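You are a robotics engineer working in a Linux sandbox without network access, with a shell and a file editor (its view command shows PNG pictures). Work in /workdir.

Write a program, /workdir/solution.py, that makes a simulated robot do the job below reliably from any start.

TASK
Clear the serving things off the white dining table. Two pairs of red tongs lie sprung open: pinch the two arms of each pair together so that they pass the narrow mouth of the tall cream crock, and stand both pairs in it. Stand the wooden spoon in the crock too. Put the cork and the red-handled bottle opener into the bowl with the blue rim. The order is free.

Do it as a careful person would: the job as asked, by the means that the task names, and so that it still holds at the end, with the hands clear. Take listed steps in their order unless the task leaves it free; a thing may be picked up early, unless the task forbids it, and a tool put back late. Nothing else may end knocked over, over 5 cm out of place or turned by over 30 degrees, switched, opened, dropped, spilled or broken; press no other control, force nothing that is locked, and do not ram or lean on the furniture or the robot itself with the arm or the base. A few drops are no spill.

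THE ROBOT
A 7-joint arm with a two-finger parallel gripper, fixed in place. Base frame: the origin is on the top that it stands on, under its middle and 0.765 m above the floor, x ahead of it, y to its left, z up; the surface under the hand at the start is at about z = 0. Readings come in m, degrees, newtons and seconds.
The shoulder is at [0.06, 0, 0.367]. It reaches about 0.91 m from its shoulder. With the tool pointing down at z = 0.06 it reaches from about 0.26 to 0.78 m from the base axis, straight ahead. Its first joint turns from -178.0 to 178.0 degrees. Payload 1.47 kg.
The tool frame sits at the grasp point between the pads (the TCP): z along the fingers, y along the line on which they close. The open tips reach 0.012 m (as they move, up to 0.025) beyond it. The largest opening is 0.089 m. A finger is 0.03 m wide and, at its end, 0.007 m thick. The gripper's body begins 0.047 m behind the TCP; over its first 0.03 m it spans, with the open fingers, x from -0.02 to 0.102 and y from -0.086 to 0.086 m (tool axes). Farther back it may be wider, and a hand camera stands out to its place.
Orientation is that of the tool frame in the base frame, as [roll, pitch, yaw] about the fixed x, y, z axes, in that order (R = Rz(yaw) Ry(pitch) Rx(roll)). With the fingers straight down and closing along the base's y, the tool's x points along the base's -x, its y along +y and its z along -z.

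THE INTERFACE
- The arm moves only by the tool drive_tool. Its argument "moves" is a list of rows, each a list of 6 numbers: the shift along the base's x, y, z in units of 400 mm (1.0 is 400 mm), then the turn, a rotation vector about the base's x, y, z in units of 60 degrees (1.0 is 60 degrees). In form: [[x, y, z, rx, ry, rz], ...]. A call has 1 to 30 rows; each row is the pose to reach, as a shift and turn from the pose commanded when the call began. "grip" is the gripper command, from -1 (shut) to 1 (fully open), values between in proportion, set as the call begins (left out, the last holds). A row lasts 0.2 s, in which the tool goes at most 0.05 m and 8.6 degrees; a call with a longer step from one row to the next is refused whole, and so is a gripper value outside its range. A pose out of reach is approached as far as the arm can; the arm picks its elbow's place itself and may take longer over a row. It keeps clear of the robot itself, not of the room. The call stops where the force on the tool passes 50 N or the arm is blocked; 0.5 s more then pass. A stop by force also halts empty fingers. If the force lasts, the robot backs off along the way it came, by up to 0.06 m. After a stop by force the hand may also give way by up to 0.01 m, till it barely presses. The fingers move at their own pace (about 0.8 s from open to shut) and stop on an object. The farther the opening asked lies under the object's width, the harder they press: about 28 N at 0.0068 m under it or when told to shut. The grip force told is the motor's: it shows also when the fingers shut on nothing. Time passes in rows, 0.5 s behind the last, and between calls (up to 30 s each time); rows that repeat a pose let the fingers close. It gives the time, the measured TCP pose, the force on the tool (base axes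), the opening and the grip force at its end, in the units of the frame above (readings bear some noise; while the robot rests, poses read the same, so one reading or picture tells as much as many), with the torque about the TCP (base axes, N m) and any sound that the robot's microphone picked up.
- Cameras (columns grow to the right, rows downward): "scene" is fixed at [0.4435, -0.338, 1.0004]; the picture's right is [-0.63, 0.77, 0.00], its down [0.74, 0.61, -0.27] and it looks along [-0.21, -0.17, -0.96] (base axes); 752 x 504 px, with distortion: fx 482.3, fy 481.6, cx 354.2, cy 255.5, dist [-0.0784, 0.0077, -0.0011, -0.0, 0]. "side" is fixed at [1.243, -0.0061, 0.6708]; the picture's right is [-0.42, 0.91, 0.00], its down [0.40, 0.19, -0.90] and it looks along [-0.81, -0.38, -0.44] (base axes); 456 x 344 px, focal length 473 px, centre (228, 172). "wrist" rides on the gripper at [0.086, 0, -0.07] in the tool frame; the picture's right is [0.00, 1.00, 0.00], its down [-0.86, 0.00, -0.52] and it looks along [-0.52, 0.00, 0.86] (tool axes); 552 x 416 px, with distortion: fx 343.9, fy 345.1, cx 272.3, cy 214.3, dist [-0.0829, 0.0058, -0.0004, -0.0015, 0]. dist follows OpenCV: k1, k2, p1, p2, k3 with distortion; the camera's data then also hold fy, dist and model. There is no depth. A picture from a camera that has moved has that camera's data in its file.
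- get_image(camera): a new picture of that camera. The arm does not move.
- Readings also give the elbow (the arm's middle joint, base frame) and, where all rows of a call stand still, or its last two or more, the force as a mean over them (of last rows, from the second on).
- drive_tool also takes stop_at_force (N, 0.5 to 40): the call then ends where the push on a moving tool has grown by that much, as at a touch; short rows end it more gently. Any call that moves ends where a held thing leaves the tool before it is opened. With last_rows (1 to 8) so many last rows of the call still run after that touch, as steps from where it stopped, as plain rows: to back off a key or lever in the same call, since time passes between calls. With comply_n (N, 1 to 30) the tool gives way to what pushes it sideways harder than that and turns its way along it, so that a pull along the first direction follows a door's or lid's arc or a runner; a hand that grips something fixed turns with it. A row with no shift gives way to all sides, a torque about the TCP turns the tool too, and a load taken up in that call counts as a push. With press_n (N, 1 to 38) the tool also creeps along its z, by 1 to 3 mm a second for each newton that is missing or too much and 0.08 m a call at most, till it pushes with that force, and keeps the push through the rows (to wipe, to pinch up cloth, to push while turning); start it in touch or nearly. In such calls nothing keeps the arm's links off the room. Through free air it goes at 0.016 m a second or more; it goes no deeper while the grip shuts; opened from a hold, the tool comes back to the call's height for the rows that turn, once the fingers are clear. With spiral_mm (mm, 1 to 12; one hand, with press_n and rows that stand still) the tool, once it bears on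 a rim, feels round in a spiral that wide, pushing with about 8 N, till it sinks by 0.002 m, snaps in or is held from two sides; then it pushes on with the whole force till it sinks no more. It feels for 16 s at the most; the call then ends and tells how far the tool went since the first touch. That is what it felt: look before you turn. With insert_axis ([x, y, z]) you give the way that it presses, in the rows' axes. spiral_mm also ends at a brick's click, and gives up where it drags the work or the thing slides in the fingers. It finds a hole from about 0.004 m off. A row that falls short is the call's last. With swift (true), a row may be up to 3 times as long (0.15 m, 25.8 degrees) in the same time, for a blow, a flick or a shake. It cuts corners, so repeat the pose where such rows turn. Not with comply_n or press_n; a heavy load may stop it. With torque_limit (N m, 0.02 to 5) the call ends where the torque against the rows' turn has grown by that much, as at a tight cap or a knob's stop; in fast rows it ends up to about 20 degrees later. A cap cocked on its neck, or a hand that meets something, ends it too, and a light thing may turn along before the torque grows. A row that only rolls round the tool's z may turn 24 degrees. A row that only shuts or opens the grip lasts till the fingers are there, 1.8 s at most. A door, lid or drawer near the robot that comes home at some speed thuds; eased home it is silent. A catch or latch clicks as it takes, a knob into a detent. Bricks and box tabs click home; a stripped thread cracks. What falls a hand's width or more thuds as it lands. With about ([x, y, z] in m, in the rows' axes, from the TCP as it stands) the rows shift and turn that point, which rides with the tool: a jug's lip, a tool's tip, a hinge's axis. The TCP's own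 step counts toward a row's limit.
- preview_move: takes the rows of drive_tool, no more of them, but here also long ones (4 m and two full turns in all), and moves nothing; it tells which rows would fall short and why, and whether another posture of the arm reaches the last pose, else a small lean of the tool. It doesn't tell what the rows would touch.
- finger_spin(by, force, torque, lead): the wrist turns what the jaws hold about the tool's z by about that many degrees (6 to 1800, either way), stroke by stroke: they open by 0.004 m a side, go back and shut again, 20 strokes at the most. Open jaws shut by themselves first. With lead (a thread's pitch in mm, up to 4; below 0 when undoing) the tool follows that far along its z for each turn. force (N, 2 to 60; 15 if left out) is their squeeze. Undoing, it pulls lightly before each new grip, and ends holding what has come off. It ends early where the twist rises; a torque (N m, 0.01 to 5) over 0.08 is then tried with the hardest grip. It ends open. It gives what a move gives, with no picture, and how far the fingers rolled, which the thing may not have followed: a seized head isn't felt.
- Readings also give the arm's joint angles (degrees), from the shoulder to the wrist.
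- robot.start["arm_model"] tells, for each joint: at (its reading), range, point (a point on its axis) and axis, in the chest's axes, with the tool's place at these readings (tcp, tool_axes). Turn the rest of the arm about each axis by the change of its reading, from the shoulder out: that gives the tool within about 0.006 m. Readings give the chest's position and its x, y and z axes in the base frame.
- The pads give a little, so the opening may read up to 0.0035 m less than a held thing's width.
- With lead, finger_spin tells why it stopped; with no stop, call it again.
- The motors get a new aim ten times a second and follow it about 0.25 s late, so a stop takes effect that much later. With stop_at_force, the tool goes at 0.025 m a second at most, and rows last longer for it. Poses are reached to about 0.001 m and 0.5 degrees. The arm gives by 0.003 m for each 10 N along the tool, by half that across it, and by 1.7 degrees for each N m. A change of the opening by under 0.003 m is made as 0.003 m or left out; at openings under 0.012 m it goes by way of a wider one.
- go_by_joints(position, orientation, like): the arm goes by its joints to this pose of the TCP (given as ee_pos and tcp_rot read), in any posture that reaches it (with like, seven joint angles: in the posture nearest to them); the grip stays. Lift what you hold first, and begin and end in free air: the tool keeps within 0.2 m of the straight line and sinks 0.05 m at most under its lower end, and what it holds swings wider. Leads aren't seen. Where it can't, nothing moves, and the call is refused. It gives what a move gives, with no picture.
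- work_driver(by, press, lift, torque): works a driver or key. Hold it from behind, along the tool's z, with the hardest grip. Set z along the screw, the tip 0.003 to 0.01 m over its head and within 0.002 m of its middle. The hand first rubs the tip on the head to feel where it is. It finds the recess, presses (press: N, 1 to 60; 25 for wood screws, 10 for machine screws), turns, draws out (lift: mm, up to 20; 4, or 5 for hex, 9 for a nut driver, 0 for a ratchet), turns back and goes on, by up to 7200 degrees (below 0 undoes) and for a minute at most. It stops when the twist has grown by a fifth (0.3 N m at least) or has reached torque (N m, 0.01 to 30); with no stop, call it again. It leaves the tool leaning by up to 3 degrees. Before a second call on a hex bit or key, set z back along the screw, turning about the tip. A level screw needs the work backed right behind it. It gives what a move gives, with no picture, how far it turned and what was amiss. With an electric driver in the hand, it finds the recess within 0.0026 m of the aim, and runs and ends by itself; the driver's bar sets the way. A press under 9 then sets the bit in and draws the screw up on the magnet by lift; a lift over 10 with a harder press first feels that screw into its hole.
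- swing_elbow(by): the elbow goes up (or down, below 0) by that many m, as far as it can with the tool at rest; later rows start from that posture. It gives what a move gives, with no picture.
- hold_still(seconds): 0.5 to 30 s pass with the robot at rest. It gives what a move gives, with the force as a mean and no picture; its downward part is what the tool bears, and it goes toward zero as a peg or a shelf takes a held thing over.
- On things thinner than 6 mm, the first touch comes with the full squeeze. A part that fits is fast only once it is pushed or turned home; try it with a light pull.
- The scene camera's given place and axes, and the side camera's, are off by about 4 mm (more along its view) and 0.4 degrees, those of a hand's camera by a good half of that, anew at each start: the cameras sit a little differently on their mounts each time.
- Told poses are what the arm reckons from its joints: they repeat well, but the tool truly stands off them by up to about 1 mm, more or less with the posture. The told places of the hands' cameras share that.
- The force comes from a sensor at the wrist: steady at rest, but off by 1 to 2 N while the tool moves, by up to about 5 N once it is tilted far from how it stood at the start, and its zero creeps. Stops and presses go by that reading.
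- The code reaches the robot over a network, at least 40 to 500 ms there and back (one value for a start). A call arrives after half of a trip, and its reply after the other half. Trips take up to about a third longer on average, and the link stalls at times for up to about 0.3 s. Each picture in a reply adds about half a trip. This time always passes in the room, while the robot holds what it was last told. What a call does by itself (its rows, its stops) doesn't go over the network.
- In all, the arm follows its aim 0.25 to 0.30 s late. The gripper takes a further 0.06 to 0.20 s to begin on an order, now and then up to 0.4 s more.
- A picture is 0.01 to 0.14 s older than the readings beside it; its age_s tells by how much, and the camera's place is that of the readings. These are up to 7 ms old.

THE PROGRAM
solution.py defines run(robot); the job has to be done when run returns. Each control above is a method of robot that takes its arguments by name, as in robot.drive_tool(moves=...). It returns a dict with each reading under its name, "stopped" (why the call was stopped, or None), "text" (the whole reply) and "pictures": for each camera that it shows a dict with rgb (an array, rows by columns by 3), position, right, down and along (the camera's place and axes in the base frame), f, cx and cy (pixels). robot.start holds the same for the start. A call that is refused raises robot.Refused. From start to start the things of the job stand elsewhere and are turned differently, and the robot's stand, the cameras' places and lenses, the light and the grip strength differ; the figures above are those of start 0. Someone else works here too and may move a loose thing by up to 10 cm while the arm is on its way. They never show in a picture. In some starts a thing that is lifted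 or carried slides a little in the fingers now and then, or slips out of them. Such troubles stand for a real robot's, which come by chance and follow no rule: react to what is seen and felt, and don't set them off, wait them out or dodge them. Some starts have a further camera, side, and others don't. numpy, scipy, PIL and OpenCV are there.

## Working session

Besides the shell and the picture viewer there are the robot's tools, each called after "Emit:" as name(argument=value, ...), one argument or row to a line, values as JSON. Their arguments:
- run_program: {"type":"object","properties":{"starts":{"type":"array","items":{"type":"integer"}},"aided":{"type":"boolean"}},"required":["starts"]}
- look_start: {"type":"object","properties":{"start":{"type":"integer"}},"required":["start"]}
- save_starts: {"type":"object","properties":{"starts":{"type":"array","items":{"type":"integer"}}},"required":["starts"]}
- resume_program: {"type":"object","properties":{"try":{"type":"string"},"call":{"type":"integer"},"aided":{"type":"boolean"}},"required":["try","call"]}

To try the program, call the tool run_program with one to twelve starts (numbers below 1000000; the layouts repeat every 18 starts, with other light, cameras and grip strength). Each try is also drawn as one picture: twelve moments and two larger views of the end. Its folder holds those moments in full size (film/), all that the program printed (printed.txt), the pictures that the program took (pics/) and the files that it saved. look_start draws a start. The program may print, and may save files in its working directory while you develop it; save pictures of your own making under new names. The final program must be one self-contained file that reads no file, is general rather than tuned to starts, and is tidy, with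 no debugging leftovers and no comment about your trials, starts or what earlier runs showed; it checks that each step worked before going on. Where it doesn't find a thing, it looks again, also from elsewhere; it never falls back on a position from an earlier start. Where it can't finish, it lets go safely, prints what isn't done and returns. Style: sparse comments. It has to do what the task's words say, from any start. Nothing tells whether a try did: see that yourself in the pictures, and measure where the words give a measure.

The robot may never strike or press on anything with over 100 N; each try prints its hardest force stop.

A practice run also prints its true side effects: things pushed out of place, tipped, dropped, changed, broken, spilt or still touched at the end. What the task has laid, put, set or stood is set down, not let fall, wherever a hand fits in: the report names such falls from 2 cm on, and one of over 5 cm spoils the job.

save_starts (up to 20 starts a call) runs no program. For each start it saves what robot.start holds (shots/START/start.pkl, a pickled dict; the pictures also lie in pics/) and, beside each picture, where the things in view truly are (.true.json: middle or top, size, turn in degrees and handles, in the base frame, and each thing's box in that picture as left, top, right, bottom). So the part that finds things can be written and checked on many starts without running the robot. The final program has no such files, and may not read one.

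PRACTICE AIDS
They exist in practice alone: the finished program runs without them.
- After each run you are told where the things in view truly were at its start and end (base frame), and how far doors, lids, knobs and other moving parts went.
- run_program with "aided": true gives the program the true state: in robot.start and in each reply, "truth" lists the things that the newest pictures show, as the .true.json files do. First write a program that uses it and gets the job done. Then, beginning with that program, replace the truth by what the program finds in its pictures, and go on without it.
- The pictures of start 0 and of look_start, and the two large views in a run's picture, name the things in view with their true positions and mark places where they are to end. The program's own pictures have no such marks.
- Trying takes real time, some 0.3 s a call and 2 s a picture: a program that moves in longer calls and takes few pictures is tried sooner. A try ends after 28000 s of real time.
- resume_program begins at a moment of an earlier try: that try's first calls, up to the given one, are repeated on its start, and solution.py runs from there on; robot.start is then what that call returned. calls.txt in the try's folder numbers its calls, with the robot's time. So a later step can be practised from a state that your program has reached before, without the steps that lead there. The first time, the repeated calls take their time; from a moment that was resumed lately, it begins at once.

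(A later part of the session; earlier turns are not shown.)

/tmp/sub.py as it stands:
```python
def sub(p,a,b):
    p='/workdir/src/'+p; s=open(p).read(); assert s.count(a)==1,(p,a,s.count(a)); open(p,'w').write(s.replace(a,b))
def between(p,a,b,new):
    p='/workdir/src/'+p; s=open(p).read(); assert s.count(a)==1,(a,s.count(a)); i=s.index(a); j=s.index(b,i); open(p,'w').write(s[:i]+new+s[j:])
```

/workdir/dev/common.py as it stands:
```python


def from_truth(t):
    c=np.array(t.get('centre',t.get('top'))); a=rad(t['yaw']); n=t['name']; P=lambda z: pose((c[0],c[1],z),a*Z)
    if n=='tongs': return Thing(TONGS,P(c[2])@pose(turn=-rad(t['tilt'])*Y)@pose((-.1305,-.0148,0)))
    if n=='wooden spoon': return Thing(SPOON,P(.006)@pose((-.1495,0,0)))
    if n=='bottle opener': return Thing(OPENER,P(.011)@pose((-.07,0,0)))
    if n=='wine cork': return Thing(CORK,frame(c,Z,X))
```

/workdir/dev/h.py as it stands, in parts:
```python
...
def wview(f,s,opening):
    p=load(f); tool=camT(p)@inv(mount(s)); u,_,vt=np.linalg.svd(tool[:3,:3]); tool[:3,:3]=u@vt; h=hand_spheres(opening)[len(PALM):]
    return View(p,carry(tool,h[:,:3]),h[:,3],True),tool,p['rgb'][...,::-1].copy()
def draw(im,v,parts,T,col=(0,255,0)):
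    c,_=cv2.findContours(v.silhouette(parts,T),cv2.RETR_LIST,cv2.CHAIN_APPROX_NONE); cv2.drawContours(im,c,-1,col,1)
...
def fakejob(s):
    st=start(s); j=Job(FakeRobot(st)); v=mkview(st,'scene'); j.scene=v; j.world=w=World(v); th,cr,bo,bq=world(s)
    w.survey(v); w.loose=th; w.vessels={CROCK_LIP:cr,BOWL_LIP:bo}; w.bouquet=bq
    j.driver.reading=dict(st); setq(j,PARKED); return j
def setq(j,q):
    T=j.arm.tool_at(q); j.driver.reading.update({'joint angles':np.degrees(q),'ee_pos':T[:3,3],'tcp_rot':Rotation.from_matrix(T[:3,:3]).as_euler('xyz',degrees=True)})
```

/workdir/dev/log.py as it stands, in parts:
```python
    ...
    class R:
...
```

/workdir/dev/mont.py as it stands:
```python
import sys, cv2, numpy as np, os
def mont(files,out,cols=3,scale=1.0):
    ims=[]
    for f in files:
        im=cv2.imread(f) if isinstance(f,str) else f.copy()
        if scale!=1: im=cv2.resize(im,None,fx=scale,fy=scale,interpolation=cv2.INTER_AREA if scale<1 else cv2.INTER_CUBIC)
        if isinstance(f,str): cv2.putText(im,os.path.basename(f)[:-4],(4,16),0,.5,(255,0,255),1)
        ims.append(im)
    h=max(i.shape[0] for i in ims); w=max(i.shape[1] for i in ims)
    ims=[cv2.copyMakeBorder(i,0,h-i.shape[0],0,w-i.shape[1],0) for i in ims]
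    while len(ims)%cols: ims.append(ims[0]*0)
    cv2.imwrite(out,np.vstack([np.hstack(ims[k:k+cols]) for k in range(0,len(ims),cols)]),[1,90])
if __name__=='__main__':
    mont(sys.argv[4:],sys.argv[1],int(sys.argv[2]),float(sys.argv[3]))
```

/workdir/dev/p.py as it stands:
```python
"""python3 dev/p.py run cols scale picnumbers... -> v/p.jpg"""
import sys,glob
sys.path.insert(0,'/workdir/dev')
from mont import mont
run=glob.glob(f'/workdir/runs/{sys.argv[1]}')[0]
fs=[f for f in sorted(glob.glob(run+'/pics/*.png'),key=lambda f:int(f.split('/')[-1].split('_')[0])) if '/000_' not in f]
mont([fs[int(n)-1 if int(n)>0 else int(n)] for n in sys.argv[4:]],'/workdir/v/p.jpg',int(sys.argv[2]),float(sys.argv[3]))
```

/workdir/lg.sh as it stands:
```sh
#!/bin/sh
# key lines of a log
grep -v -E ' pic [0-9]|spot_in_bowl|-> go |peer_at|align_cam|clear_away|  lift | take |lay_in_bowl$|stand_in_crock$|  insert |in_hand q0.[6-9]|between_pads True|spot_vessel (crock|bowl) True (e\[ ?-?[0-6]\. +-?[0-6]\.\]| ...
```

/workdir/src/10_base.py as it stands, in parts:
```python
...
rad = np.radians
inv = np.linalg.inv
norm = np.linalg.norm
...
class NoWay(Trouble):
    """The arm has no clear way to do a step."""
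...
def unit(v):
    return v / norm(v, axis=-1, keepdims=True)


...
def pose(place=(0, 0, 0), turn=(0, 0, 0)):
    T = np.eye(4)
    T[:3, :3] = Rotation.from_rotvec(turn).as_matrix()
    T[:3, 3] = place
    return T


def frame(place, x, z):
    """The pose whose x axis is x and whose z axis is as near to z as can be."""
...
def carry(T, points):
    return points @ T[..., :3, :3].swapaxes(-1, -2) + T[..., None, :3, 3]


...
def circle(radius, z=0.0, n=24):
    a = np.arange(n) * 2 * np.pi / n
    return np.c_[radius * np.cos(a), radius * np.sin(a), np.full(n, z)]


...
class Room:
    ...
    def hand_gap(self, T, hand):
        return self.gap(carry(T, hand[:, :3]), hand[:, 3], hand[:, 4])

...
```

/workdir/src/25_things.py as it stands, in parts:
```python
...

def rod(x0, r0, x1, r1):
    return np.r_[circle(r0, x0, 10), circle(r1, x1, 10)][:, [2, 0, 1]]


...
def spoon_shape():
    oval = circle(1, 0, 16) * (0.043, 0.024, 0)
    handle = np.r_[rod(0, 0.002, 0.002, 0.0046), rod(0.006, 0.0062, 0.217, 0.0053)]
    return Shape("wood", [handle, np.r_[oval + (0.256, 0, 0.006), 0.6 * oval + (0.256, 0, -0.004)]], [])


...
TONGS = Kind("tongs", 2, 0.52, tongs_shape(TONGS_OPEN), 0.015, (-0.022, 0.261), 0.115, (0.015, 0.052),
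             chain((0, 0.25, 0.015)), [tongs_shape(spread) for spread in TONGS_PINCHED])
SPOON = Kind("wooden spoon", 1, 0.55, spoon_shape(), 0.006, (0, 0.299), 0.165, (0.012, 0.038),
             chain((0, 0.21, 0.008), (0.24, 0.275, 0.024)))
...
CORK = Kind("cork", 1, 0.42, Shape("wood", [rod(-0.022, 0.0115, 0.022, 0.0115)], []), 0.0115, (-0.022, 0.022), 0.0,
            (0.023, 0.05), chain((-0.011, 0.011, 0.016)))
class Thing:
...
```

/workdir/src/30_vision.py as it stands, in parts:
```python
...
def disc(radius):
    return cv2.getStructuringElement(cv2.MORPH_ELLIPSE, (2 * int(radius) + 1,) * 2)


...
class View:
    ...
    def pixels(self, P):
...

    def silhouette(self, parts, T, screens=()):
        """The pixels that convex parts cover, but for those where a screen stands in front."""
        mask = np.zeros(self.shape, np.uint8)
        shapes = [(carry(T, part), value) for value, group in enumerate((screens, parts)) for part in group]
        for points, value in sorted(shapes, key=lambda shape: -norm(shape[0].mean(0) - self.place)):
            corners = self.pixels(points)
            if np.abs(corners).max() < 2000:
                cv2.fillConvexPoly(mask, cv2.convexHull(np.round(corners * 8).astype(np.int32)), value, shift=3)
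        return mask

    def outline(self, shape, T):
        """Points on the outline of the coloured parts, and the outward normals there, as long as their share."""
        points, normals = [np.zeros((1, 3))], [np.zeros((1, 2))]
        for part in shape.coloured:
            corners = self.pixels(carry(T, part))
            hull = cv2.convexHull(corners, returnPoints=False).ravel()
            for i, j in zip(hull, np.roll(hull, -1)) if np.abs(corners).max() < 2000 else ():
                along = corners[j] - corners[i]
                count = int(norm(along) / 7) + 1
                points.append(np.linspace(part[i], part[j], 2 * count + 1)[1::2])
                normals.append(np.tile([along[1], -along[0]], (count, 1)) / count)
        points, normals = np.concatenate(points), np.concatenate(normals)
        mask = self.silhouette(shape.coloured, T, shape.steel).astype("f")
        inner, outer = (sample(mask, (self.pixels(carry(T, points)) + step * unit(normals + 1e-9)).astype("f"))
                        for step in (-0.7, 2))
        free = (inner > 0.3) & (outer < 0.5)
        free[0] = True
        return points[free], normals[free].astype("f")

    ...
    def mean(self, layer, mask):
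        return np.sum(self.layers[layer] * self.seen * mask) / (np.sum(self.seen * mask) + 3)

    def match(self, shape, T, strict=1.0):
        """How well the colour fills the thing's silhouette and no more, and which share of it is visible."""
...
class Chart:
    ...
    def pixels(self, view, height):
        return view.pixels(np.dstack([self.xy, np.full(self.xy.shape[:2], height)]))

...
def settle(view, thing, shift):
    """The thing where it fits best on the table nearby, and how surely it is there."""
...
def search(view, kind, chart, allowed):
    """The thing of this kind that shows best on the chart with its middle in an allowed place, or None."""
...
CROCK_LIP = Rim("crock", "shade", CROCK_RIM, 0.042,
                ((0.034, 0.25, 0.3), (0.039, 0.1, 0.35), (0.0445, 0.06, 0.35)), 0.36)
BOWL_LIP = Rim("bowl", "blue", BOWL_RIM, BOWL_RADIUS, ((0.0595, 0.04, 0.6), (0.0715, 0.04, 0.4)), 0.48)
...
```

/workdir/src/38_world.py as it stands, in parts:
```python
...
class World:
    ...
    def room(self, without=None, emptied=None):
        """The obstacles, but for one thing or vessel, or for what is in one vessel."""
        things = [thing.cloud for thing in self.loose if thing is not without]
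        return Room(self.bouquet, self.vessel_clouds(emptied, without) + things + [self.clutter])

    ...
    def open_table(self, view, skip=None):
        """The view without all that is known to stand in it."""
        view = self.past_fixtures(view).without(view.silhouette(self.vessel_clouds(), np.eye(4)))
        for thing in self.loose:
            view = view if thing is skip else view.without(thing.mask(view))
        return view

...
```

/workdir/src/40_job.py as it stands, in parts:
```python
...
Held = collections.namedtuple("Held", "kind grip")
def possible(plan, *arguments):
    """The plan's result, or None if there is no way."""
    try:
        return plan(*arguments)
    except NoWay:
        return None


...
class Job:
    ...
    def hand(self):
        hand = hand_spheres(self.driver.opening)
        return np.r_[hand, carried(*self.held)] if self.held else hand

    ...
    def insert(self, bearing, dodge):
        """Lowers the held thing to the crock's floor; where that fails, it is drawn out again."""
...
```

View /workdir/v/p.jpg

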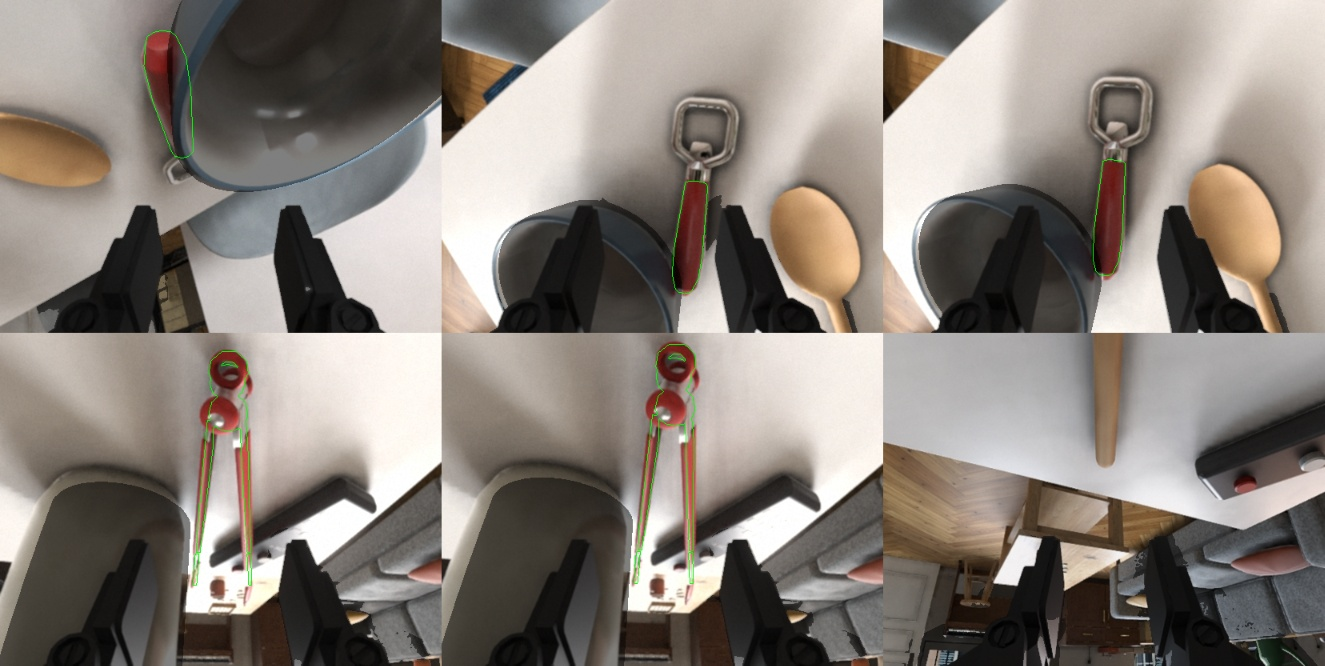

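```bash
cd /workdir; cat > /tmp/e1.py <<'E'
exec(open('/tmp/sub.py').read())
sub('25_things.py',"""    handle = np.r_[rod(0, 0.002, 0.002, 0.0046), rod(0.006, 0.0062, 0.217, 0.0053)]
""","""    handle = np.r_[rod(0, 0.002, 0.002, 0.0046), rod(0.006, 0.0062, 0.217, 0.0053, 9)]
""")
sub('25_things.py',"""def rod(x0, r0, x1, r1):
    return np.r_[circle(r0, x0, 10), circle(r1, x1, 10)][:, [2, 0, 1]]
""","""def rod(x0, r0, x1, r1, rings=2):
    return np.concatenate([circle(r, x, 10) for x, r in np.linspace((x0, r0), (x1, r1), rings)])[:, [2, 0, 1]]
""")
sub('30_vision.py',"""        shapes = [(carry(T, part), value) for value, group in enumerate((screens, parts)) for part in group]
        for points, value in sorted(shapes, key=lambda shape: -norm(shape[0].mean(0) - self.place)):
            corners = self.pixels(points)
            if np.abs(corners).max() < 2000:
                cv2.fillConvexPoly(mask, cv2.convexHull(np.round(corners * 8).astype(np.int32)), value, shift=3)
        return mask
""","""        shapes = [(carry(T, part), value) for value, group in enumerate((screens, parts))
                  for part in self.in_front(group, T)]
        for points, value in sorted(shapes, key=lambda shape: -norm(shape[0].mean(0) - self.place)):
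            corners = np.round(self.pixels(points) * 8).astype(np.int32)
            cv2.fillConvexPoly(mask, cv2.convexHull(corners), value, shift=3)
        return mask
""")
sub('30_vision.py',"""    def silhouette(self, parts, T, screens=()):
""","""    def in_front(self, parts, T):
        \"\"\"The parts without their corners that lie behind the camera or far outside the picture.\"\"\"
        parts = [part[np.abs(self.pixels(carry(T, part))).max(1) < 2000] for part in parts]
        return [part for part in parts if len(part) > 2]

    def silhouette(self, parts, T, screens=()):
""")
sub('30_vision.py',"""        for part in shape.coloured:
            corners = self.pixels(carry(T, part))
            hull = cv2.convexHull(corners, returnPoints=False).ravel()
            for i, j in zip(hull, np.roll(hull, -1)) if np.abs(corners).max() < 2000 else ():
""","""        for part in self.in_front(shape.coloured, T):
            corners = self.pixels(carry(T, part))
            hull = cv2.convexHull(corners, returnPoints=False).ravel()
            for i, j in zip(hull, np.roll(hull, -1)):
""")
E
python3 /tmp/e1.py; python3 /tmp/r1.py; ./lg.sh 027_start111 | tail -90 | head -75
```

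```text
115 9 bottle opener q 0.47 qual 0.82 vis 0.4 plain 0.98 [0.0058 0.0053 0.    ] raw (np.float32(0.5163005), np.float32(1.0))
115 14 bottle opener q 0.6 qual 0.85 vis 1.0 plain 0.54 [0.0077 0.0042 0.    ] raw (np.float32(0.81560785), np.float32(1.0))
115 19 bottle opener q 0.52 qual 0.88 vis 1.0 plain 0.44 [0.0073 0.003  0.    ] raw (np.float32(0.86881435), np.float32(1.0))
115 57 tongs q 0.48 qual 0.48 vis 1.0 plain 0.81 [-0.0023  0.0067  0.    ] raw (np.float32(0.48083174), np.float32(1.0))
115 65 tongs q 0.5 qual 0.5 vis 0.99 plain 0.84 [-0.0042  0.0083  0.    ] raw (np.float32(0.5006994), np.float32(1.0))
120 31 wooden spoon q 0.26 qual 0.67 vis 0.27 plain 0.99 [-0.0004  0.0027  0.    ] raw (np.float32(0.66836274), np.float32(0.27272728))
 28.9 c16 SLOW 16 rssMB 210
 75.1 c31 !! go Trouble it slipped out of the fingers
 75.1 c31 !! lay_in_bowl Trouble it slipped out of the fingers
 84.1 c38 SLOW 16 rssMB 211
 134.2 c54 -> set_down -0.0028 F[2.4 0.9 2.1] 
 148.8 c65 SLOW 9 rssMB 234
 187.1 c78 !! go Trouble it slipped out of the fingers
 187.1 c78 !! lay_in_bowl Trouble it slipped out of the fingers
 221.6 c96 !! go Trouble it slipped out of the fingers
 221.6 c96 !! stand_in_crock Trouble it slipped out of the fingers
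 247.5 c109 !! lift Trouble it slipped out of the fingers
 311.6 c138 inside_crock True
 311.6 c138 -> insert True clr 0.0015 
 378.8 c166 find_rim crock [0.0063 0.0056] 0.24 vis0.34
 378.8 c166 inside_crock True
 378.8 c166 -> insert True clr 0.0105 
 431.8 c189 -> insert False clr 0.2304 
 450.3 c197 -> insert False clr 0.2298 
 468.6 c205 -> insert False clr 0.2293 
 486.2 c213 -> insert False clr 0.2298 
 486.2 c213 !! stand_in_crock Trouble it could not be lowered into the crock
 491.1 c214 lay_on_table
 491.1 c214 !! lay_on_table NoWay the arm cannot get there
 491.1 c214 lay_on_table
 491.1 c214 !! lay_on_table NoWay the arm cannot get there
 491.1 c214 lay_on_table
 491.1 c214 !! lay_on_table NoWay the arm cannot get there
 513.4 c220 look_for tongs
 513.4 c220 sweep .
 564.8 c249 !! look_for NoWay it was not found
 572.2 c253 look_for tongs
 572.2 c253 sweep .
 613.4 c276 !! look_for NoWay it was not found
 619.5 c280 look_for tongs
 619.5 c280 sweep .
 663.3 c303 !! look_for NoWay it was not found
 669.4 c307 look_for tongs
 669.4 c307 sweep .
 711.6 c329 !! look_for NoWay it was not found
```

```bash
cd /workdir; cat runs/027_start111/printed.txt; sed 's/  */ /g' runs/027_start111/log.txt | awk '$1>318 && $1<470' | cut -c1-170
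```

```text
DROP bottle opener [ 0.5  -0.38  0.11]
bottle opener: it slipped out of the fingers
DROP cork [ 0.65 -0.39  0.21]
cork: it slipped out of the fingers
DROP wooden spoon [ 0.59 -0.21  0.17]
wooden spoon: it slipped out of the fingers
wooden spoon: it slipped out of the fingers
tongs: it could not be lowered into the crock
tongs: it was not found
tongs: it was not found
tongs: it was not found
tongs: it was not found
Not done: tongs
 325.0 c144 -> go [ 30. -35. 0. 125. 0. 90. -48.] off[-0. 0. 0. 0. 0. 0. 0.] 
 325.0 c145 pic 31 scene
 325.0 c145 -> spot_vessel crock True e[ 3. -0.] 
 325.0 c145 -> spot_vessel bowl True e[ 3. -2.] 
 325.0 c145 -> spot_in_bowl bottle opener True 
 325.0 c145 -> spot_in_bowl cork True 
 325.0 c145 -> survey lost [] stood ['wooden spoon'] laid ['bottle opener', 'cork'] clutter 192 | ton e(4,-8,-0d) | ton e(4,-6,-0d) cpu3
 325.0 c145 clear_away tongs 0
 325.0 c145 take tongs@[0.5237 0.0522 0.015 ] yaw-90.0 el0.0 True . .
 332.4 c146 -> go [ 27. 33. -1. 113. -30. 51. -42.] off[ 1. 0. -1. -0. 0. -0. -1.] 
 332.4 c147 drive_tool grip p [0.5237 0.1442 0.0995] w 0.052 F [0.9, 0.2, 0.9]
 334.1 c148 pic 32 wrist
 334.1 c148 -> refind tongs@[0.5211 0.0644 0.015 ] yaw-89.7 el0.0 e(1,4,0d) 
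 339.2 c151 pic 33 wrist
 339.2 c151 between_pads True e(1,4,0d)
 339.2 c151 lift tongs@[0.5211 0.0644 0.015 ] yaw-89.7 el0.0 .
 339.2 c152 drive_tool grip p [0.5207 0.1567 0.0301] w 0.0156 F [1.4, 0.2, 1.3]
 343.9 c154 pic 34 wrist
 343.9 c154 in_hand q0.87
 343.9 c154 -> find_grip st[ 0.0219 -0.0016 0.0191] ax[-0.905 -0.002 0.425] cpu2
 343.9 c154 stand_in_crock
 351.7 c157 -> go [ 92. 45. -94. 118. 40. 12. 8.] off[ 0. -0. -0. 0. -1. -0. 0.] 
 351.7 c158 pic 35 wrist
 351.7 c158 in_hand q0.87
 351.7 c158 -> find_grip st[ 0.0215 -0.0006 0.0197] ax[-0.892 0. 0.452] cpu2
 351.7 c158 -> spot_vessel crock True e[ 1. -2.] 
 351.7 c158 insert -0.4197 .
 361.4 c161 pic 36 wrist
 361.4 c161 in_hand q0.89
 361.4 c161 -> find_grip st[ 0.0218 -0.0009 0.0196] ax[-0.891 -0.007 0.454] 
 375.5 c165 drive_tool stopped in row 13: the force on the tool p [ 0.7118 -0.114 0.2541] w 0.0156 F [3.9, -0.2, 2.2]
 378.8 c166 pic 37 wrist
 378.8 c166 find_rim crock [0.0063 0.0056] 0.24 vis0.34
 378.8 c166 inside_crock True
 378.8 c166 -> insert True clr 0.0105 
 378.8 c167 drive_tool grip p [ 0.7118 -0.1139 0.254 ] w 0.034 F [3.0, 0.3, 2.1]
 390.4 c171 -> go [ 50. -35. 0. 125. 0. 90. -4.] off[-1. -0. 1. 0. 1. 0. -1.] 
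 390.4 c172 pic 38 scene
 390.4 c172 -> spot_vessel crock True [ 0.7083 -0.1038] 
 390.4 c172 -> spot_vessel bowl True e[ 3. -3.] 
 390.4 c172 -> spot_in_bowl bottle opener True 
 390.4 c172 -> spot_in_bowl cork True 
 390.4 c172 -> survey lost [] stood ['wooden spoon', 'tongs'] laid ['bottle opener', 'cork'] clutter 191 | ton e(4,-6,-0d) cpu2
 390.4 c172 clear_away tongs 0
 390.4 c172 take tongs@[ 0.4043 -0.006 0.015 ] yaw-90.3 el0.0 True . .
 397.1 c173 -> go [ 32. 16. -7. 142. -35. 40. -34.] off[ 7. 0. -7. 0. 3. -1. -2.] 
 397.1 c174 drive_tool grip p [0.4053 0.0861 0.0995] w 0.052 F [0.5, 0.3, 1.1]
 398.9 c175 pic 39 wrist
 398.9 c175 -> refind tongs@[ 0.401 -0.0001 0.015 ] yaw-89.6 el0.0 e(1,-1,0d) 
 403.6 c178 pic 40 wrist
 403.6 c178 between_pads True e(1,-1,0d)
 403.6 c178 lift tongs@[ 0.401 -0.0001 0.015 ] yaw-89.6 el0.0 .
 403.6 c179 drive_tool grip p [0.4002 0.0922 0.0299] w 0.0156 F [1.1, 0.5, 1.3]
 408.4 c181 pic 41 wrist
 408.4 c181 in_hand q0.93
 408.4 c181 -> find_grip st[ 0.0209 -0.0008 0.0071] ax[-0.74 -0.02 0.673] cpu2
 408.4 c181 stand_in_crock
 416.0 c182 -> go [ 21. -2. -9. 110. -41. 41. 60.] off[ 6. 0. -6. -0. -0. 1. 0.] 
 416.0 c183 pic 42 wrist
 416.0 c183 in_hand q0.94
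 416.0 c183 -> find_grip st[ 0.0198 -0.0001 0.0096] ax[-0.661 -0.051 0.749] 
 416.0 c183 -> spot_vessel crock True e[ 3. -0.] 
 416.0 c183 insert -0.4197 .
 424.4 c186 pic 43 wrist
 424.4 c186 in_hand q0.93
 424.4 c186 -> find_grip st[ 0.0196 -0.0001 0.0095] ax[-0.663 -0.076 0.745] 
 424.4 c187 drive_tool stopped in row 11: the force on the tool p [ 0.7002 -0.0986 0.4472] w 0.0152 F [3.1, -0.1, 2.0]
 431.8 c189 -> insert False clr 0.2304 
 433.9 c190 -> go [ 22. 1. -9. 104. -33. 50. 52.] off[ 10. -0. -10. 0. -1. -0. 0.] 
 433.9 c191 pic 44 wrist
 433.9 c191 in_hand q0.95
 433.9 c191 -> find_grip st[0.0195 0.0003 0.009 ] ax[-0.67 -0.09 0.737] 
 433.9 c191 -> spot_vessel crock True e[ 2. -2.] 
 433.9 c191 insert -0.4197 .
 442.5 c194 pic 45 wrist
 442.5 c194 in_hand q0.95
 442.5 c194 -> find_grip st[ 0.016 -0.0001 0.0099] ax[-0.635 -0.092 0.767] 
 442.5 c195 drive_tool stopped in row 12: the force on the tool p [ 0.704 -0.1026 0.4485] w 0.0156 F [3.0, 0.1, 2.0]
 450.3 c197 -> insert False clr 0.2298 
 452.5 c198 -> go [ 30. 2. -17. 101. -31. 53. 49.] off[-0. -0. 1. 1. -0. -1. 0.] 
 452.5 c199 pic 46 wrist
 452.5 c199 in_hand q0.94
 452.5 c199 -> find_grip st[0.0179 0.0003 0.0144] ax[-0.655 -0.1 0.749] cpu2
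 452.5 c199 -> spot_vessel crock True e[ 4. -1.] 
 452.5 c199 insert -0.4197 .
 461.1 c202 pic 47 wrist
 461.1 c202 in_hand q0.92
 461.1 c202 -> find_grip st[0.0183 0.0004 0.0145] ax[-0.67 -0.1 0.736] 
 461.1 c203 drive_tool stopped in row 10: the force on the tool p [ 0.6916 -0.0956 0.4496] w 0.0156 F [3.0, 0.3, 1.8]
 468.6 c205 -> insert False clr 0.2293 
```

```bash
cd /workdir; python3 dev/p.py 027_start111 3 0.8 34 36 41 42 43 47; python3 - <<'E'
import json,numpy as np
for l in open('/workdir/runs/027_start111/held.txt'):
    d=json.loads(l)
    if d['pic']>=34:
        at=np.array(d['at']); print(d['pic'],'x',at[:3,0].round(2),'mid',(at[:3,:3]@[.1305,0,0]+at[:3,3]).round(3),d['t']['centre'],d['t']['yaw'],d['t']['tilt'],d['t'].get('size'))
E
```

```text
34 x [ 0.   -1.    0.01] mid [0.523 0.048 0.083] [0.521, 0.046, 0.082] -97.0 2 [0.269, 0.045, 0.03]
35 x [-0.04  0.01 -1.  ] mid [0.696 0.038 0.365] [0.698, 0.039, 0.362] 91.0 87 [0.269, 0.045, 0.03]
36 x [-0.06  0.03 -1.  ] mid [ 0.704 -0.106  0.365] [0.705, -0.105, 0.363] 99.0 86 [0.269, 0.045, 0.03]
41 x [-0.02 -0.96 -0.28] mid [ 0.399 -0.011  0.062] [0.399, -0.012, 0.059] -97.0 17 [0.269, 0.045, 0.03]
42 x [ 0.06  0.   -1.  ] mid [0.669 0.055 0.365] [0.662, 0.052, 0.362] 53.0 91 [0.269, 0.045, 0.03]
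43 x [-0.04  0.04 -1.  ] mid [ 0.705 -0.098  0.365] [0.698, -0.103, 0.363] 115.0 85 [0.269, 0.045, 0.03]
44 x [-0.05  0.03 -1.  ] mid [0.654 0.06  0.364] [0.648, 0.052, 0.362] 126.0 86 [0.269, 0.045, 0.03]
45 x [-0.01  0.01 -1.  ] mid [ 0.714 -0.107  0.362] [0.704, -0.113, 0.361] 121.0 87 [0.269, 0.045, 0.03]
46 x [-0.07  0.04 -1.  ] mid [0.655 0.057 0.366] [0.647, 0.049, 0.364] 136.0 84 [0.269, 0.045, 0.03]
47 x [-0.07  0.03 -1.  ] mid [ 0.699 -0.098  0.365] [0.692, -0.108, 0.363] 137.0 85 [0.269, 0.045, 0.03]
48 x [-0.02  0.01 -1.  ] mid [0.659 0.056 0.364] [0.648, 0.048, 0.364] 134.0 86 [0.269, 0.045, 0.03]
49 x [-0.05  0.03 -1.  ] mid [ 0.701 -0.109  0.362] [0.692, -0.119, 0.362] 144.0 85 [0.269, 0.045, 0.03]
```

View /workdir/v/p.jpg

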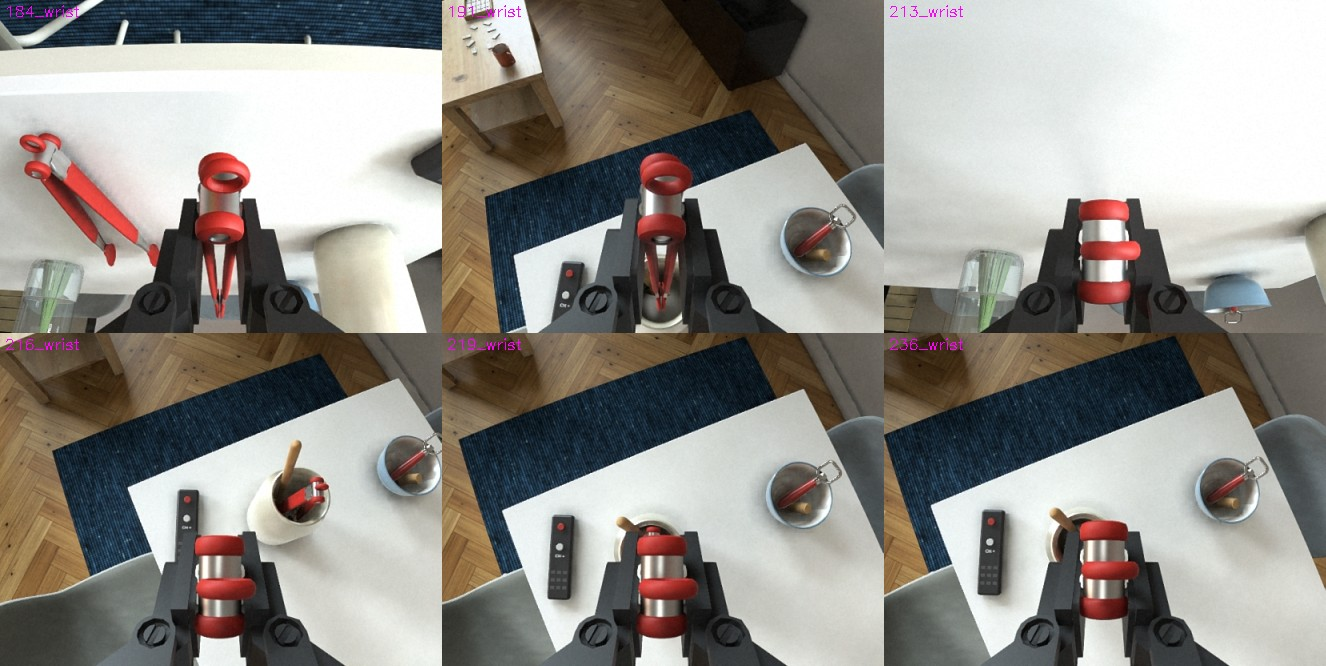

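```bash
cd /workdir; cat > /tmp/r2.py <<'E'
import re,glob,numpy as np
for kind in ('tongs','woode'):
  print(kind)
  for f in sorted(glob.glob('/workdir/runs/02[1-7]_*/log.txt')):
    cur=None; rows=[]
    for l in open(f):
        m=re.search(r' lift (\w+)',l)
        if m: cur=[] if m.group(1)==kind else None; rows.append(cur) if cur is not None else 0
        if cur is None: continue
        m=re.search(r'find_grip st\[(.*?)\] ax\[(.*?)\]',l)
        if m: a=np.array(m.group(2).split(),float); cur.append(int(round(np.degrees(np.arctan2(abs(a[0]),a[2])))))
        m=re.search(r'-> insert (\w+)',l)
        if m: cur.append(m.group(1)[0])
        if 'lay_on_table' in l: cur.append('L')
    for r in rows:
        n=[x for x in r if isinstance(x,int)]
        if n and ('F' in r or max(n)-min(n)>5 or min(n)<52) and r[1:2]!=['L']: print('  ',f.split('/')[-2],r)
    globals().setdefault('tot',{}).setdefault(kind,[]).extend([r for r in rows if 'T' in r or 'F' in r])
  print(len(tot[kind]),np.percentile([[x for x in r if isinstance(x,int)][-1] for r in tot[kind]],[0,5,25,50,75,95,100]))
E
python3 /tmp/r2.py; cat > /tmp/r3.py <<'E'
import sys; sys.path.insert(0,'/workdir/dev')
exec(open('/workdir/dev/h.py').read())
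j=fakejob(3); w=j.world; w.loose=[]; w.stood=[SPOON,TONGS]
g=inv(pose((0.0183,0.0004,0.0145))); 
x=unit(np.array([-0.67,-0.1,0.736])); R=frame((0,0,0),x,-np.array([-.736,0,-.67])*-1); R[:3,3]=-R[:3,:3]@[0.0183,0.0004,0.0145]
print(R)
j.held=Held(TONGS,R); j.rest=pose((0,0,.015),-np.pi/2*Z)@pose(-.115*X); j.driver.reading['grip_width']=.0156
setq(j,rad([30,2,-17,101,-31,53,49]))
def ch(room,ways,hand,accept=None):
    print(len(ways.prices)); T=ways.tracks[:,-1]; print(T[1]); print('gap',np.percentile(room.hand_gap(T,hand),[0,50,100])); P=carry(T[1],hand[:,:3]); print((P[:,2]-hand[:,3]-hand[:,4]).round(3)); raise NoWay('x')
j.choose=ch
possible(j.lay_on_table)
E
python3 /tmp/r3.py
```

```text
tongs
   022_start56 [50, 49, 50, 'T']
   022_start60 [64, 58, 60, 'T']
   022_start60 [64, 57, 60, 'T']
   024_start29 [65, 67, 71, 'F', 71, 73, 'F', 72, 73, 'F', 79, 76, 'F', 68, 69, 'F', 68, 68, 'F', 'L', 'L']
   026_start221 [64, 56, 56, 'T']
   026_start226 [64, 59, 57, 'T']
   027_start109 [65, 58, 58, 'T']
   027_start111 [48, 41, 42, 'F', 42, 40, 'F', 41, 42, 'F', 40, 40, 'F', 'L', 'L', 'L', 'L', 'L', 'L']
   027_start115 [63, 59, 66, 'F', 67, 73, 'F', 74, 74, 'T']
   027_start120 [61, 54, 55, 'T']
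   027_start125 [65, 53, 54, 'T']
   027_start125 [68, 61, 61, 'T']
72 [40.   54.55 60.   63.   64.25 67.   74.  ]
woode
   024_start34 [65, 53, 52, 'T']
   027_start125 [50, 67, 71, 'F', 76, 78, 'F', 80, 81, 'F', 80, 80, 'F', 'L']
   027_start125 [68, 64, 67, 'F', 75, 77, 'F', 82, 81, 'F', 80, 81, 'F', 'L']
37 [52.  60.8 65.  67.  68.  71.2 81. ]
[[-0.6698 -0.0673 -0.7395  0.023 ]
 [-0.1     0.995  -0.      0.0014]
 [ 0.7358  0.0739 -0.6732 -0.0037]
 [ 0.      0.      0.      1.    ]]
2366
[[ 0.6713 -0.0743 -0.7374  0.3361]
 [-0.05   -0.9972  0.055  -0.5175]
 [-0.7395 -0.     -0.6732  0.0415]
 [ 0.      0.      0.      1.    ]]
gap [-0.0767 -0.0112 -0.0012]
[ 0.084  0.065  0.056  0.104  0.12   0.084  0.065  0.056  0.104  0.12  -0.001  0.039  0.062  0.035  0.041  0.048  0.054  0.027  0.033  0.039  0.046  0.019  0.025  0.031
  0.038  0.047  0.061  0.035  0.041  0.048  0.054  0.027  0.033  0.039  0.046  0.019  0.025  0.031  0.038  0.047  0.061]
2366
[[ 0.6713 -0.0743 -0.7374  0.3361]
 [-0.05   -0.9972  0.055  -0.5175]
 [-0.7395 -0.     -0.6732  0.0415]
 [ 0.      0.      0.      1.    ]]
gap [-0.0767 -0.0112 -0.0012]
[ 0.084  0.065  0.056  0.104  0.12   0.084  0.065  0.056  0.104  0.12  -0.001  0.039  0.062  0.035  0.041  0.048  0.054  0.027  0.033  0.039  0.046  0.019  0.025  0.031
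  0.038  0.047  0.061  0.035  0.041  0.048  0.054  0.027  0.033  0.039  0.046  0.019  0.025  0.031  0.038  0.047  0.061]
```

```bash
cd /workdir; for s in 118 125 116; do echo == $s; uniq -c runs/027_start$s/printed.txt; done; grep -E 'pic [0-9]|refind|take|!!|between|grip p|stopped' runs/027_start118/log.txt | sed 's/  */ /g' | cut -c1-130 | awk '$1>120 && $1<260'; grep -E 'pic [0-9]|refind|take|!!|between|grip p|stopped' runs/027_start125/log.txt | sed 's/  */ /g' | cut -c1-130 | awk '$1>110 && $1<230'
```

```text
== 118
      1 DROP bottle opener [ 0.07 -0.67  0.12]
      1 bottle opener: it slipped out of the fingers
      1 DROP cork [ 0.43 -0.52  0.27]
      1 cork: it slipped out of the fingers
      3 cork: the fingers did not close on it
      1 DROP wooden spoon [ 0.3  -0.51  0.2 ]
      1 wooden spoon: it slipped out of the fingers
      1 DROP tongs [ 0.31 -0.2   0.12]
      1 tongs: it slipped out of the fingers
      2 cork: the arm was stopped (stopped in row 7: the force on the tool changed by as much as was asked; the commanded pose now lies on the row's line, as far along as the tool got)
      2 cork: the arm was stopped (stopped in row 8: the force on the tool changed by as much as was asked; the commanded pose now lies on the row's line, as far along as the tool got)
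      1 cork: the arm was stopped (stopped in row 7: the force on the tool changed by as much as was asked; the commanded pose now lies on the row's line, as far along as the tool got)
      1 Not done: cork
== 125
      1 DROP bottle opener [ 0.06 -0.6   0.1 ]
      1 bottle opener: it slipped out of the fingers
      1 DROP cork [ 0.24 -0.71  0.2 ]
      1 cork: it slipped out of the fingers
      1 cork: the arm was stopped (stopped in row 3: the force on the tool changed by as much as was asked; the commanded pose now lies on the row's line, as far along as the tool got)
      1 cork: the hand cannot get at it
      1 DROP wooden spoon [ 0.32 -0.58  0.28]
      1 wooden spoon: it slipped out of the fingers
      3 wooden spoon: it is not where it was seen
      1 DROP tongs [ 0.36 -0.52  0.41]
      1 tongs: it slipped out of the fingers
      2 cork: the hand cannot get at it
      2 wooden spoon: it is not where it was seen
      2 wooden spoon: it could not be lowered into the crock
      1 cork: the hand cannot get at it
      1 wooden spoon: it slipped out of the fingers
      1 Not done: cork, wooden spoon
== 116
      1 DROP bottle opener [ 0.16 -0.71  0.14]
      1 bottle opener: it slipped out of the fingers
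      1 bottle opener: the arm was stopped (stopped in row 4: the force on the tool changed by as much as was asked; the commanded pose now lies on the row's line, as far along as the tool got)
      1 DROP cork [ 0.41 -0.7   0.31]
      1 cork: it slipped out of the fingers
      1 cork: the arm cannot get there
      1 DROP wooden spoon [ 0.29 -0.57  0.22]
      1 wooden spoon: it slipped out of the fingers
      1 wooden spoon: the arm cannot get there
      1 DROP tongs [ 0.34 -0.44  0.36]
      1 tongs: it slipped out of the fingers
      4 tongs: it was not found
      1 Not done: tongs
 120.4 c57 drive_tool stopped in row 11: the force on the tool p [ 0.1486 -0.7406 0.0658] w 0.0204 F [1.0, -2.5, 0.3]
 123.3 c58 pic 12 wrist
 127.9 c61 pic 13 wrist
 135.5 c66 pic 14 scene
 135.5 c66 take cork@[ 0.4232 -0.4136 0.022 ] yaw0.0 el90.0 True . .
 149.5 c69 pic 15 wrist
 149.5 c69 -> refind cork@[ 0.4249 -0.4142 0.022 ] yaw0.0 el90.0 e(4,-1,0d) 
 154.2 c72 pic 16 wrist
 154.2 c72 between_pads True e(4,-1,0d)
 168.6 c78 !! go Trouble it slipped out of the fingers
 168.6 c78 !! lay_in_bowl Trouble it slipped out of the fingers
 168.6 c78 !! clear_away Trouble it slipped out of the fingers
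 173.2 c82 pic 17 scene
 173.2 c82 take cork@[ 0.4238 -0.4774 0.0115] yaw105.3 el0.0 True . .
 184.8 c85 pic 18 wrist
 184.8 c85 -> refind cork@[ 0.417 -0.4612 0.022 ] yaw0.0 el90.0 e(-5,16,0d) 
 192.0 c88 pic 19 wrist
 192.0 c88 -> refind cork@[ 0.4173 -0.4606 0.022 ] yaw0.0 el90.0 e(-5,16,0d) 
 196.8 c91 pic 20 wrist
 196.8 c91 between_pads True e(-5,16,0d)
 201.3 c93 !! lift Trouble the fingers did not close on it
 201.3 c93 !! take Trouble the fingers did not close on it
 201.3 c93 !! clear_away Trouble the fingers did not close on it
 209.7 c96 pic 21 scene
 209.7 c96 take cork@[ 0.4241 -0.4774 0.0115] yaw105.5 el0.0 True . .
 220.9 c99 pic 22 wrist
 220.9 c99 -> refind cork@[ 0.4164 -0.4603 0.022 ] yaw0.0 el90.0 e(-6,17,0d) 
 227.7 c102 pic 23 wrist
 227.7 c102 -> refind cork@[ 0.4174 -0.4608 0.022 ] yaw0.0 el90.0 e(-5,16,0d) 
 232.6 c105 pic 24 wrist
 232.6 c105 between_pads True e(-5,16,0d)
 236.7 c107 !! lift Trouble the fingers did not close on it
 236.7 c107 !! take Trouble the fingers did not close on it
 236.7 c107 !! clear_away Trouble the fingers did not close on it
 245.2 c110 pic 25 scene
 245.2 c110 take cork@[ 0.4238 -0.4776 0.0115] yaw105.0 el0.0 True . .
 256.0 c115 pic 26 wrist
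 256.0 c115 -> refind cork@[ 0.4166 -0.4606 0.022 ] yaw0.0 el90.0 e(-5,16,0d) 
 111.0 c52 pic 10 wrist
 111.0 c52 between_pads True e(1,-0,-1d)
 121.1 c56 pic 11 wrist
 129.3 c60 pic 12 wrist
 134.2 c63 pic 13 wrist
 142.9 c69 pic 14 scene
 142.9 c69 take cork@[ 0.4066 -0.539 0.022 ] yaw0.0 el90.0 True . .
 158.5 c72 pic 15 wrist
 158.5 c72 -> refind cork@[ 0.4069 -0.5387 0.022 ] yaw0.0 el90.0 e(2,-1,0d) 
 163.2 c75 pic 16 wrist
 163.2 c75 between_pads True e(2,-1,0d)
 176.4 c81 !! go Trouble it slipped out of the fingers
 176.4 c81 !! lay_in_bowl Trouble it slipped out of the fingers
 176.4 c81 !! clear_away Trouble it slipped out of the fingers
 182.0 c86 pic 17 scene
 191.7 c89 pic 18 wrist
 191.7 c89 -> refind cork@[ 0.1968 -0.7027 0.022 ] yaw0.0 el90.0 e(-6,6,0d) 
 191.7 c89 take cork@[ 0.1968 -0.7027 0.022 ] yaw0.0 el90.0 True . .
 202.0 c94 pic 19 wrist
 202.0 c94 -> refind cork@[ 0.1958 -0.7039 0.022 ] yaw0.0 el90.0 e(-7,5,0d) 
 204.3 c96 drive_tool stopped in row 3: the force on the tool p [ 0.197 -0.6979 0.0768] w 0.0404 F [-0.8, 0.8, 3.1]
 205.4 c96 !! take Trouble the arm was stopped (stopped in row 3: the force on the tool changed by as much as was asked; the comma
 205.4 c96 !! clear_away Trouble the arm was stopped (stopped in row 3: the force on the tool changed by as much as was asked; the
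 217.6 c102 pic 20 scene
 227.3 c105 pic 21 wrist
 227.3 c105 -> refind cork@[ 0.2048 -0.708 0.0115] yaw162.0 el0.0 e(2,1,0d) 
 227.3 c105 !! way_aside NoWay the hand cannot get at it
 227.3 c105 !! clear_away NoWay the hand cannot get at it
```

```bash
cd /workdir; python3 - <<'E'
import sys,glob
sys.path.insert(0,'dev')
from mont import mont
def P(run,n):
    fs=[f for f in sorted(glob.glob(f'runs/{run}/pics/*.png'),key=lambda f:int(f.split('/')[-1].split('_')[0])) if '/000_' not in f]
    return fs[n-1]
mont([P('027_start118',n) for n in (18,19,20)]+[P('027_start125',n) for n in (18,19,21)],'v/p.jpg',3,0.8)
E
grep -E 'pic [0-9]+ scene|look_for' runs/027_start116/log.txt | tail -12
```

```text
 680.2 c343  look_for tongs
 731.1 c371   !! look_for NoWay it was not found
 737.5 c375 pic 75 scene
 737.5 c375  look_for tongs
 789.4 c406   !! look_for NoWay it was not found
 796.7 c411 pic 83 scene
 796.7 c411  look_for tongs
 847.4 c440   !! look_for NoWay it was not found
 851.3 c442 pic 91 scene
 851.3 c442  look_for tongs
 899.7 c469   !! look_for NoWay it was not found
 903.5 c471 pic 99 scene
```

View /workdir/v/p.jpg

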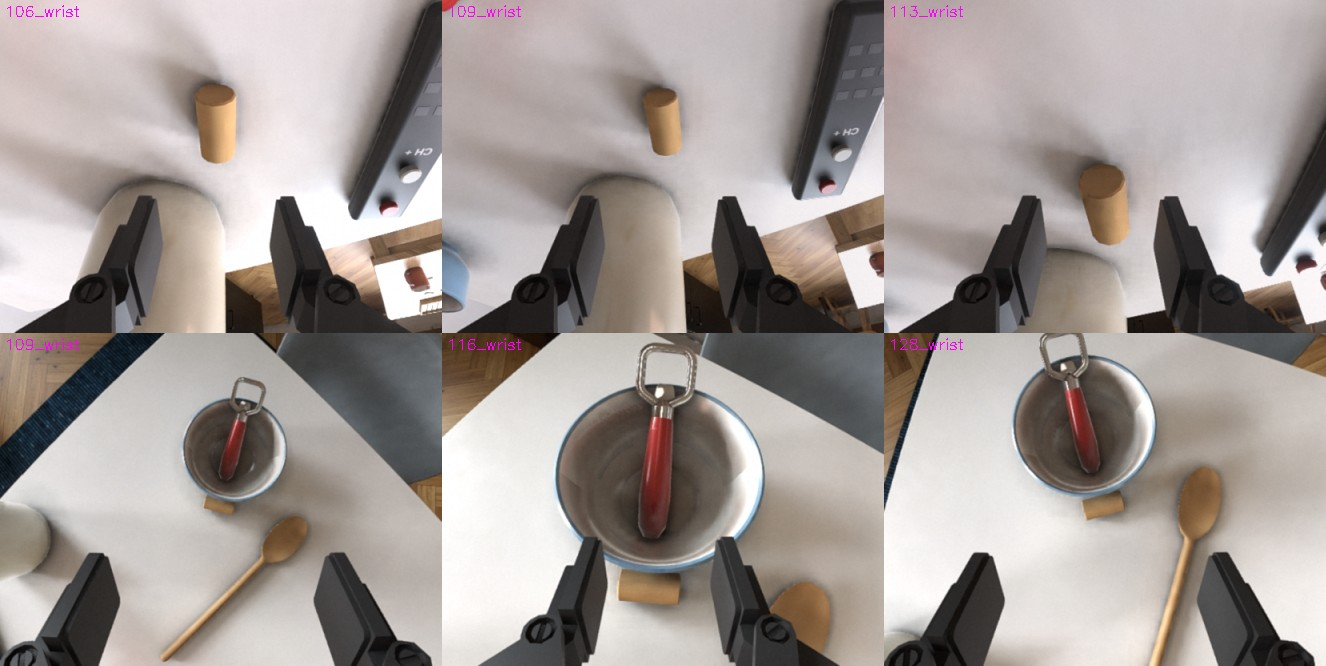

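```bash
cd /workdir; grep -E 'grip +p' runs/027_start118/log.txt | sed 's/  */ /g' | cut -c1-130 | awk '$1>180 && $1<240'; cat > /tmp/r4.py <<'E'
import sys; sys.path.insert(0,'/workdir/dev')
exec(open('/workdir/dev/h.py').read())
def P(run,n):
    fs=[f for f in sorted(glob.glob(f'/workdir/runs/{run}/pics/*.png'),key=lambda f:int(f.split('/')[-1].split('_')[0])) if '/000_' not in f]
    return fs[n-1]
def th(kind,m,yaw): return Thing(kind,pose(m,rad(yaw)*Z)@pose(-kind.balance*X))
def up(m): return Thing(CORK,frame((*m,.022),Z,X))
L1=th(CORK,(.4238,-.4774,.0115),105); U1=up((.417,-.461)); L2=th(CORK,(.2048,-.708,.0115),162); U2=up((.1968,-.7027))
cases=[(118,n,.05,L1,U1,(.148,-.742),(.41,-.6)) for n in (18,19,20)]+[(125,n,o,L2,U2,(.182,-.781),(.52,-.66)) for n,o in ((18,.088),(19,.05),(21,.088))]
ims=[]
for s,n,op,L,U,bo,cr in cases:
    j=fakejob(s%18); w=j.world; w.loose=[]; w.vessels={CROCK_LIP:np.array(cr),BOWL_LIP:np.array(bo)}
    v,tool,im=wview(P(f'027_start{s}',n),s,op); ov=w.open_table(v); im[ov.seen==0]//=2
    for t,c in ((L,(0,255,0)),(U,(255,0,0))):
        seen,q=settle(ov,t,.008)[:2]; quality,visible=ov.match(CORK.shape,seen.at)
        m=ov.silhouette(CORK.shape.coloured,seen.at)*ov.seen; near=cv2.dilate(m,disc(25)); c0=ov.layers['wood']*ov.seen*near; iou=np.minimum(m,c0).sum()/np.maximum(m,c0).sum()
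        print(s,n,'q',round(q,2),'qual',round(quality,2),'vis',round(visible,2),'iou',round(iou,2),'raw',round(v.match(CORK.shape,seen.at)[0],2),seen.middle-t.middle)
        draw(im,v,CORK.shape.coloured,seen.at,c)
    x,y=v.pixels(seen.middle).astype(int); ims.append(cv2.resize(im[y-70:y+70,x-70:x+70],None,fx=2.5,fy=2.5))
cv2.imwrite('/workdir/v/p.jpg',np.vstack([np.hstack(ims[:3]),np.hstack(ims[3:])]))
E
python3 /tmp/r4.py
```

```text
 182.9 c84 drive_tool grip p [ 0.4231 -0.4726 0.0983] w 0.0504 F [0.6, -0.7, 0.0]
 190.7 c87 drive_tool grip p [ 0.416 -0.4582 0.1221] w 0.0504 F [0.6, -0.7, -0.1]
 196.8 c92 drive_tool grip p [ 0.4163 -0.4563 0.052 ] w 0.0 F [0.9, -0.9, -0.1]
 199.4 c93 drive_tool grip p [ 0.4163 -0.4563 0.052 ] w 0.0501 F [0.7, -0.6, -0.2]
 219.6 c98 drive_tool grip p [ 0.4229 -0.4734 0.0987] w 0.0501 F [0.6, -0.6, -0.3]
 226.4 c101 drive_tool grip p [ 0.4158 -0.4562 0.1222] w 0.0501 F [0.5, -0.7, -0.2]
 232.6 c106 drive_tool grip p [ 0.4171 -0.4561 0.051 ] w 0.0 F [0.3, -0.7, -0.5]
 234.8 c107 drive_tool grip p [ 0.4171 -0.4561 0.0509] w 0.0501 F [0.4, -0.9, -0.4]
118 18 q 0.83 qual 0.83 vis 1.0 iou 0.83 raw 0.83 [-0.0031  0.0057  0.    ]
118 18 q 0.77 qual 0.77 vis 1.0 iou 0.77 raw 0.77 [-0.0006  0.0014  0.    ]
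118 19 q 0.84 qual 0.84 vis 1.0 iou 0.84 raw 0.84 [-0.0032  0.0055  0.    ]
118 19 q 0.81 qual 0.81 vis 1.0 iou 0.81 raw 0.81 [0.0003 0.0002 0.    ]
118 20 q 0.85 qual 0.85 vis 1.0 iou 0.85 raw 0.85 [-0.0033  0.0067  0.    ]
118 20 q 0.6 qual 0.6 vis 1.0 iou 0.6 raw 0.59 [-0.0003  0.0001  0.    ]
125 18 q 0.65 qual 0.65 vis 1.0 iou 0.66 raw 0.62 [0.0005 0.0023 0.    ]
125 18 q 0.54 qual 0.54 vis 1.0 iou 0.46 raw 0.57 [0.0008 0.001  0.    ]
125 19 q 0.8 qual 0.8 vis 1.0 iou 0.8 raw 0.8 [-0.0003 -0.0009  0.    ]
125 19 q 0.55 qual 0.59 vis 1.0 iou 0.55 raw 0.61 [-0.0009 -0.0005  0.    ]
125 21 q 0.81 qual 0.81 vis 0.83 iou 0.81 raw 0.76 [ 0.0001 -0.0002  0.    ]
125 21 q 0.55 qual 0.58 vis 1.0 iou 0.51 raw 0.62 [ 0.0023 -0.0024  0.    ]
```

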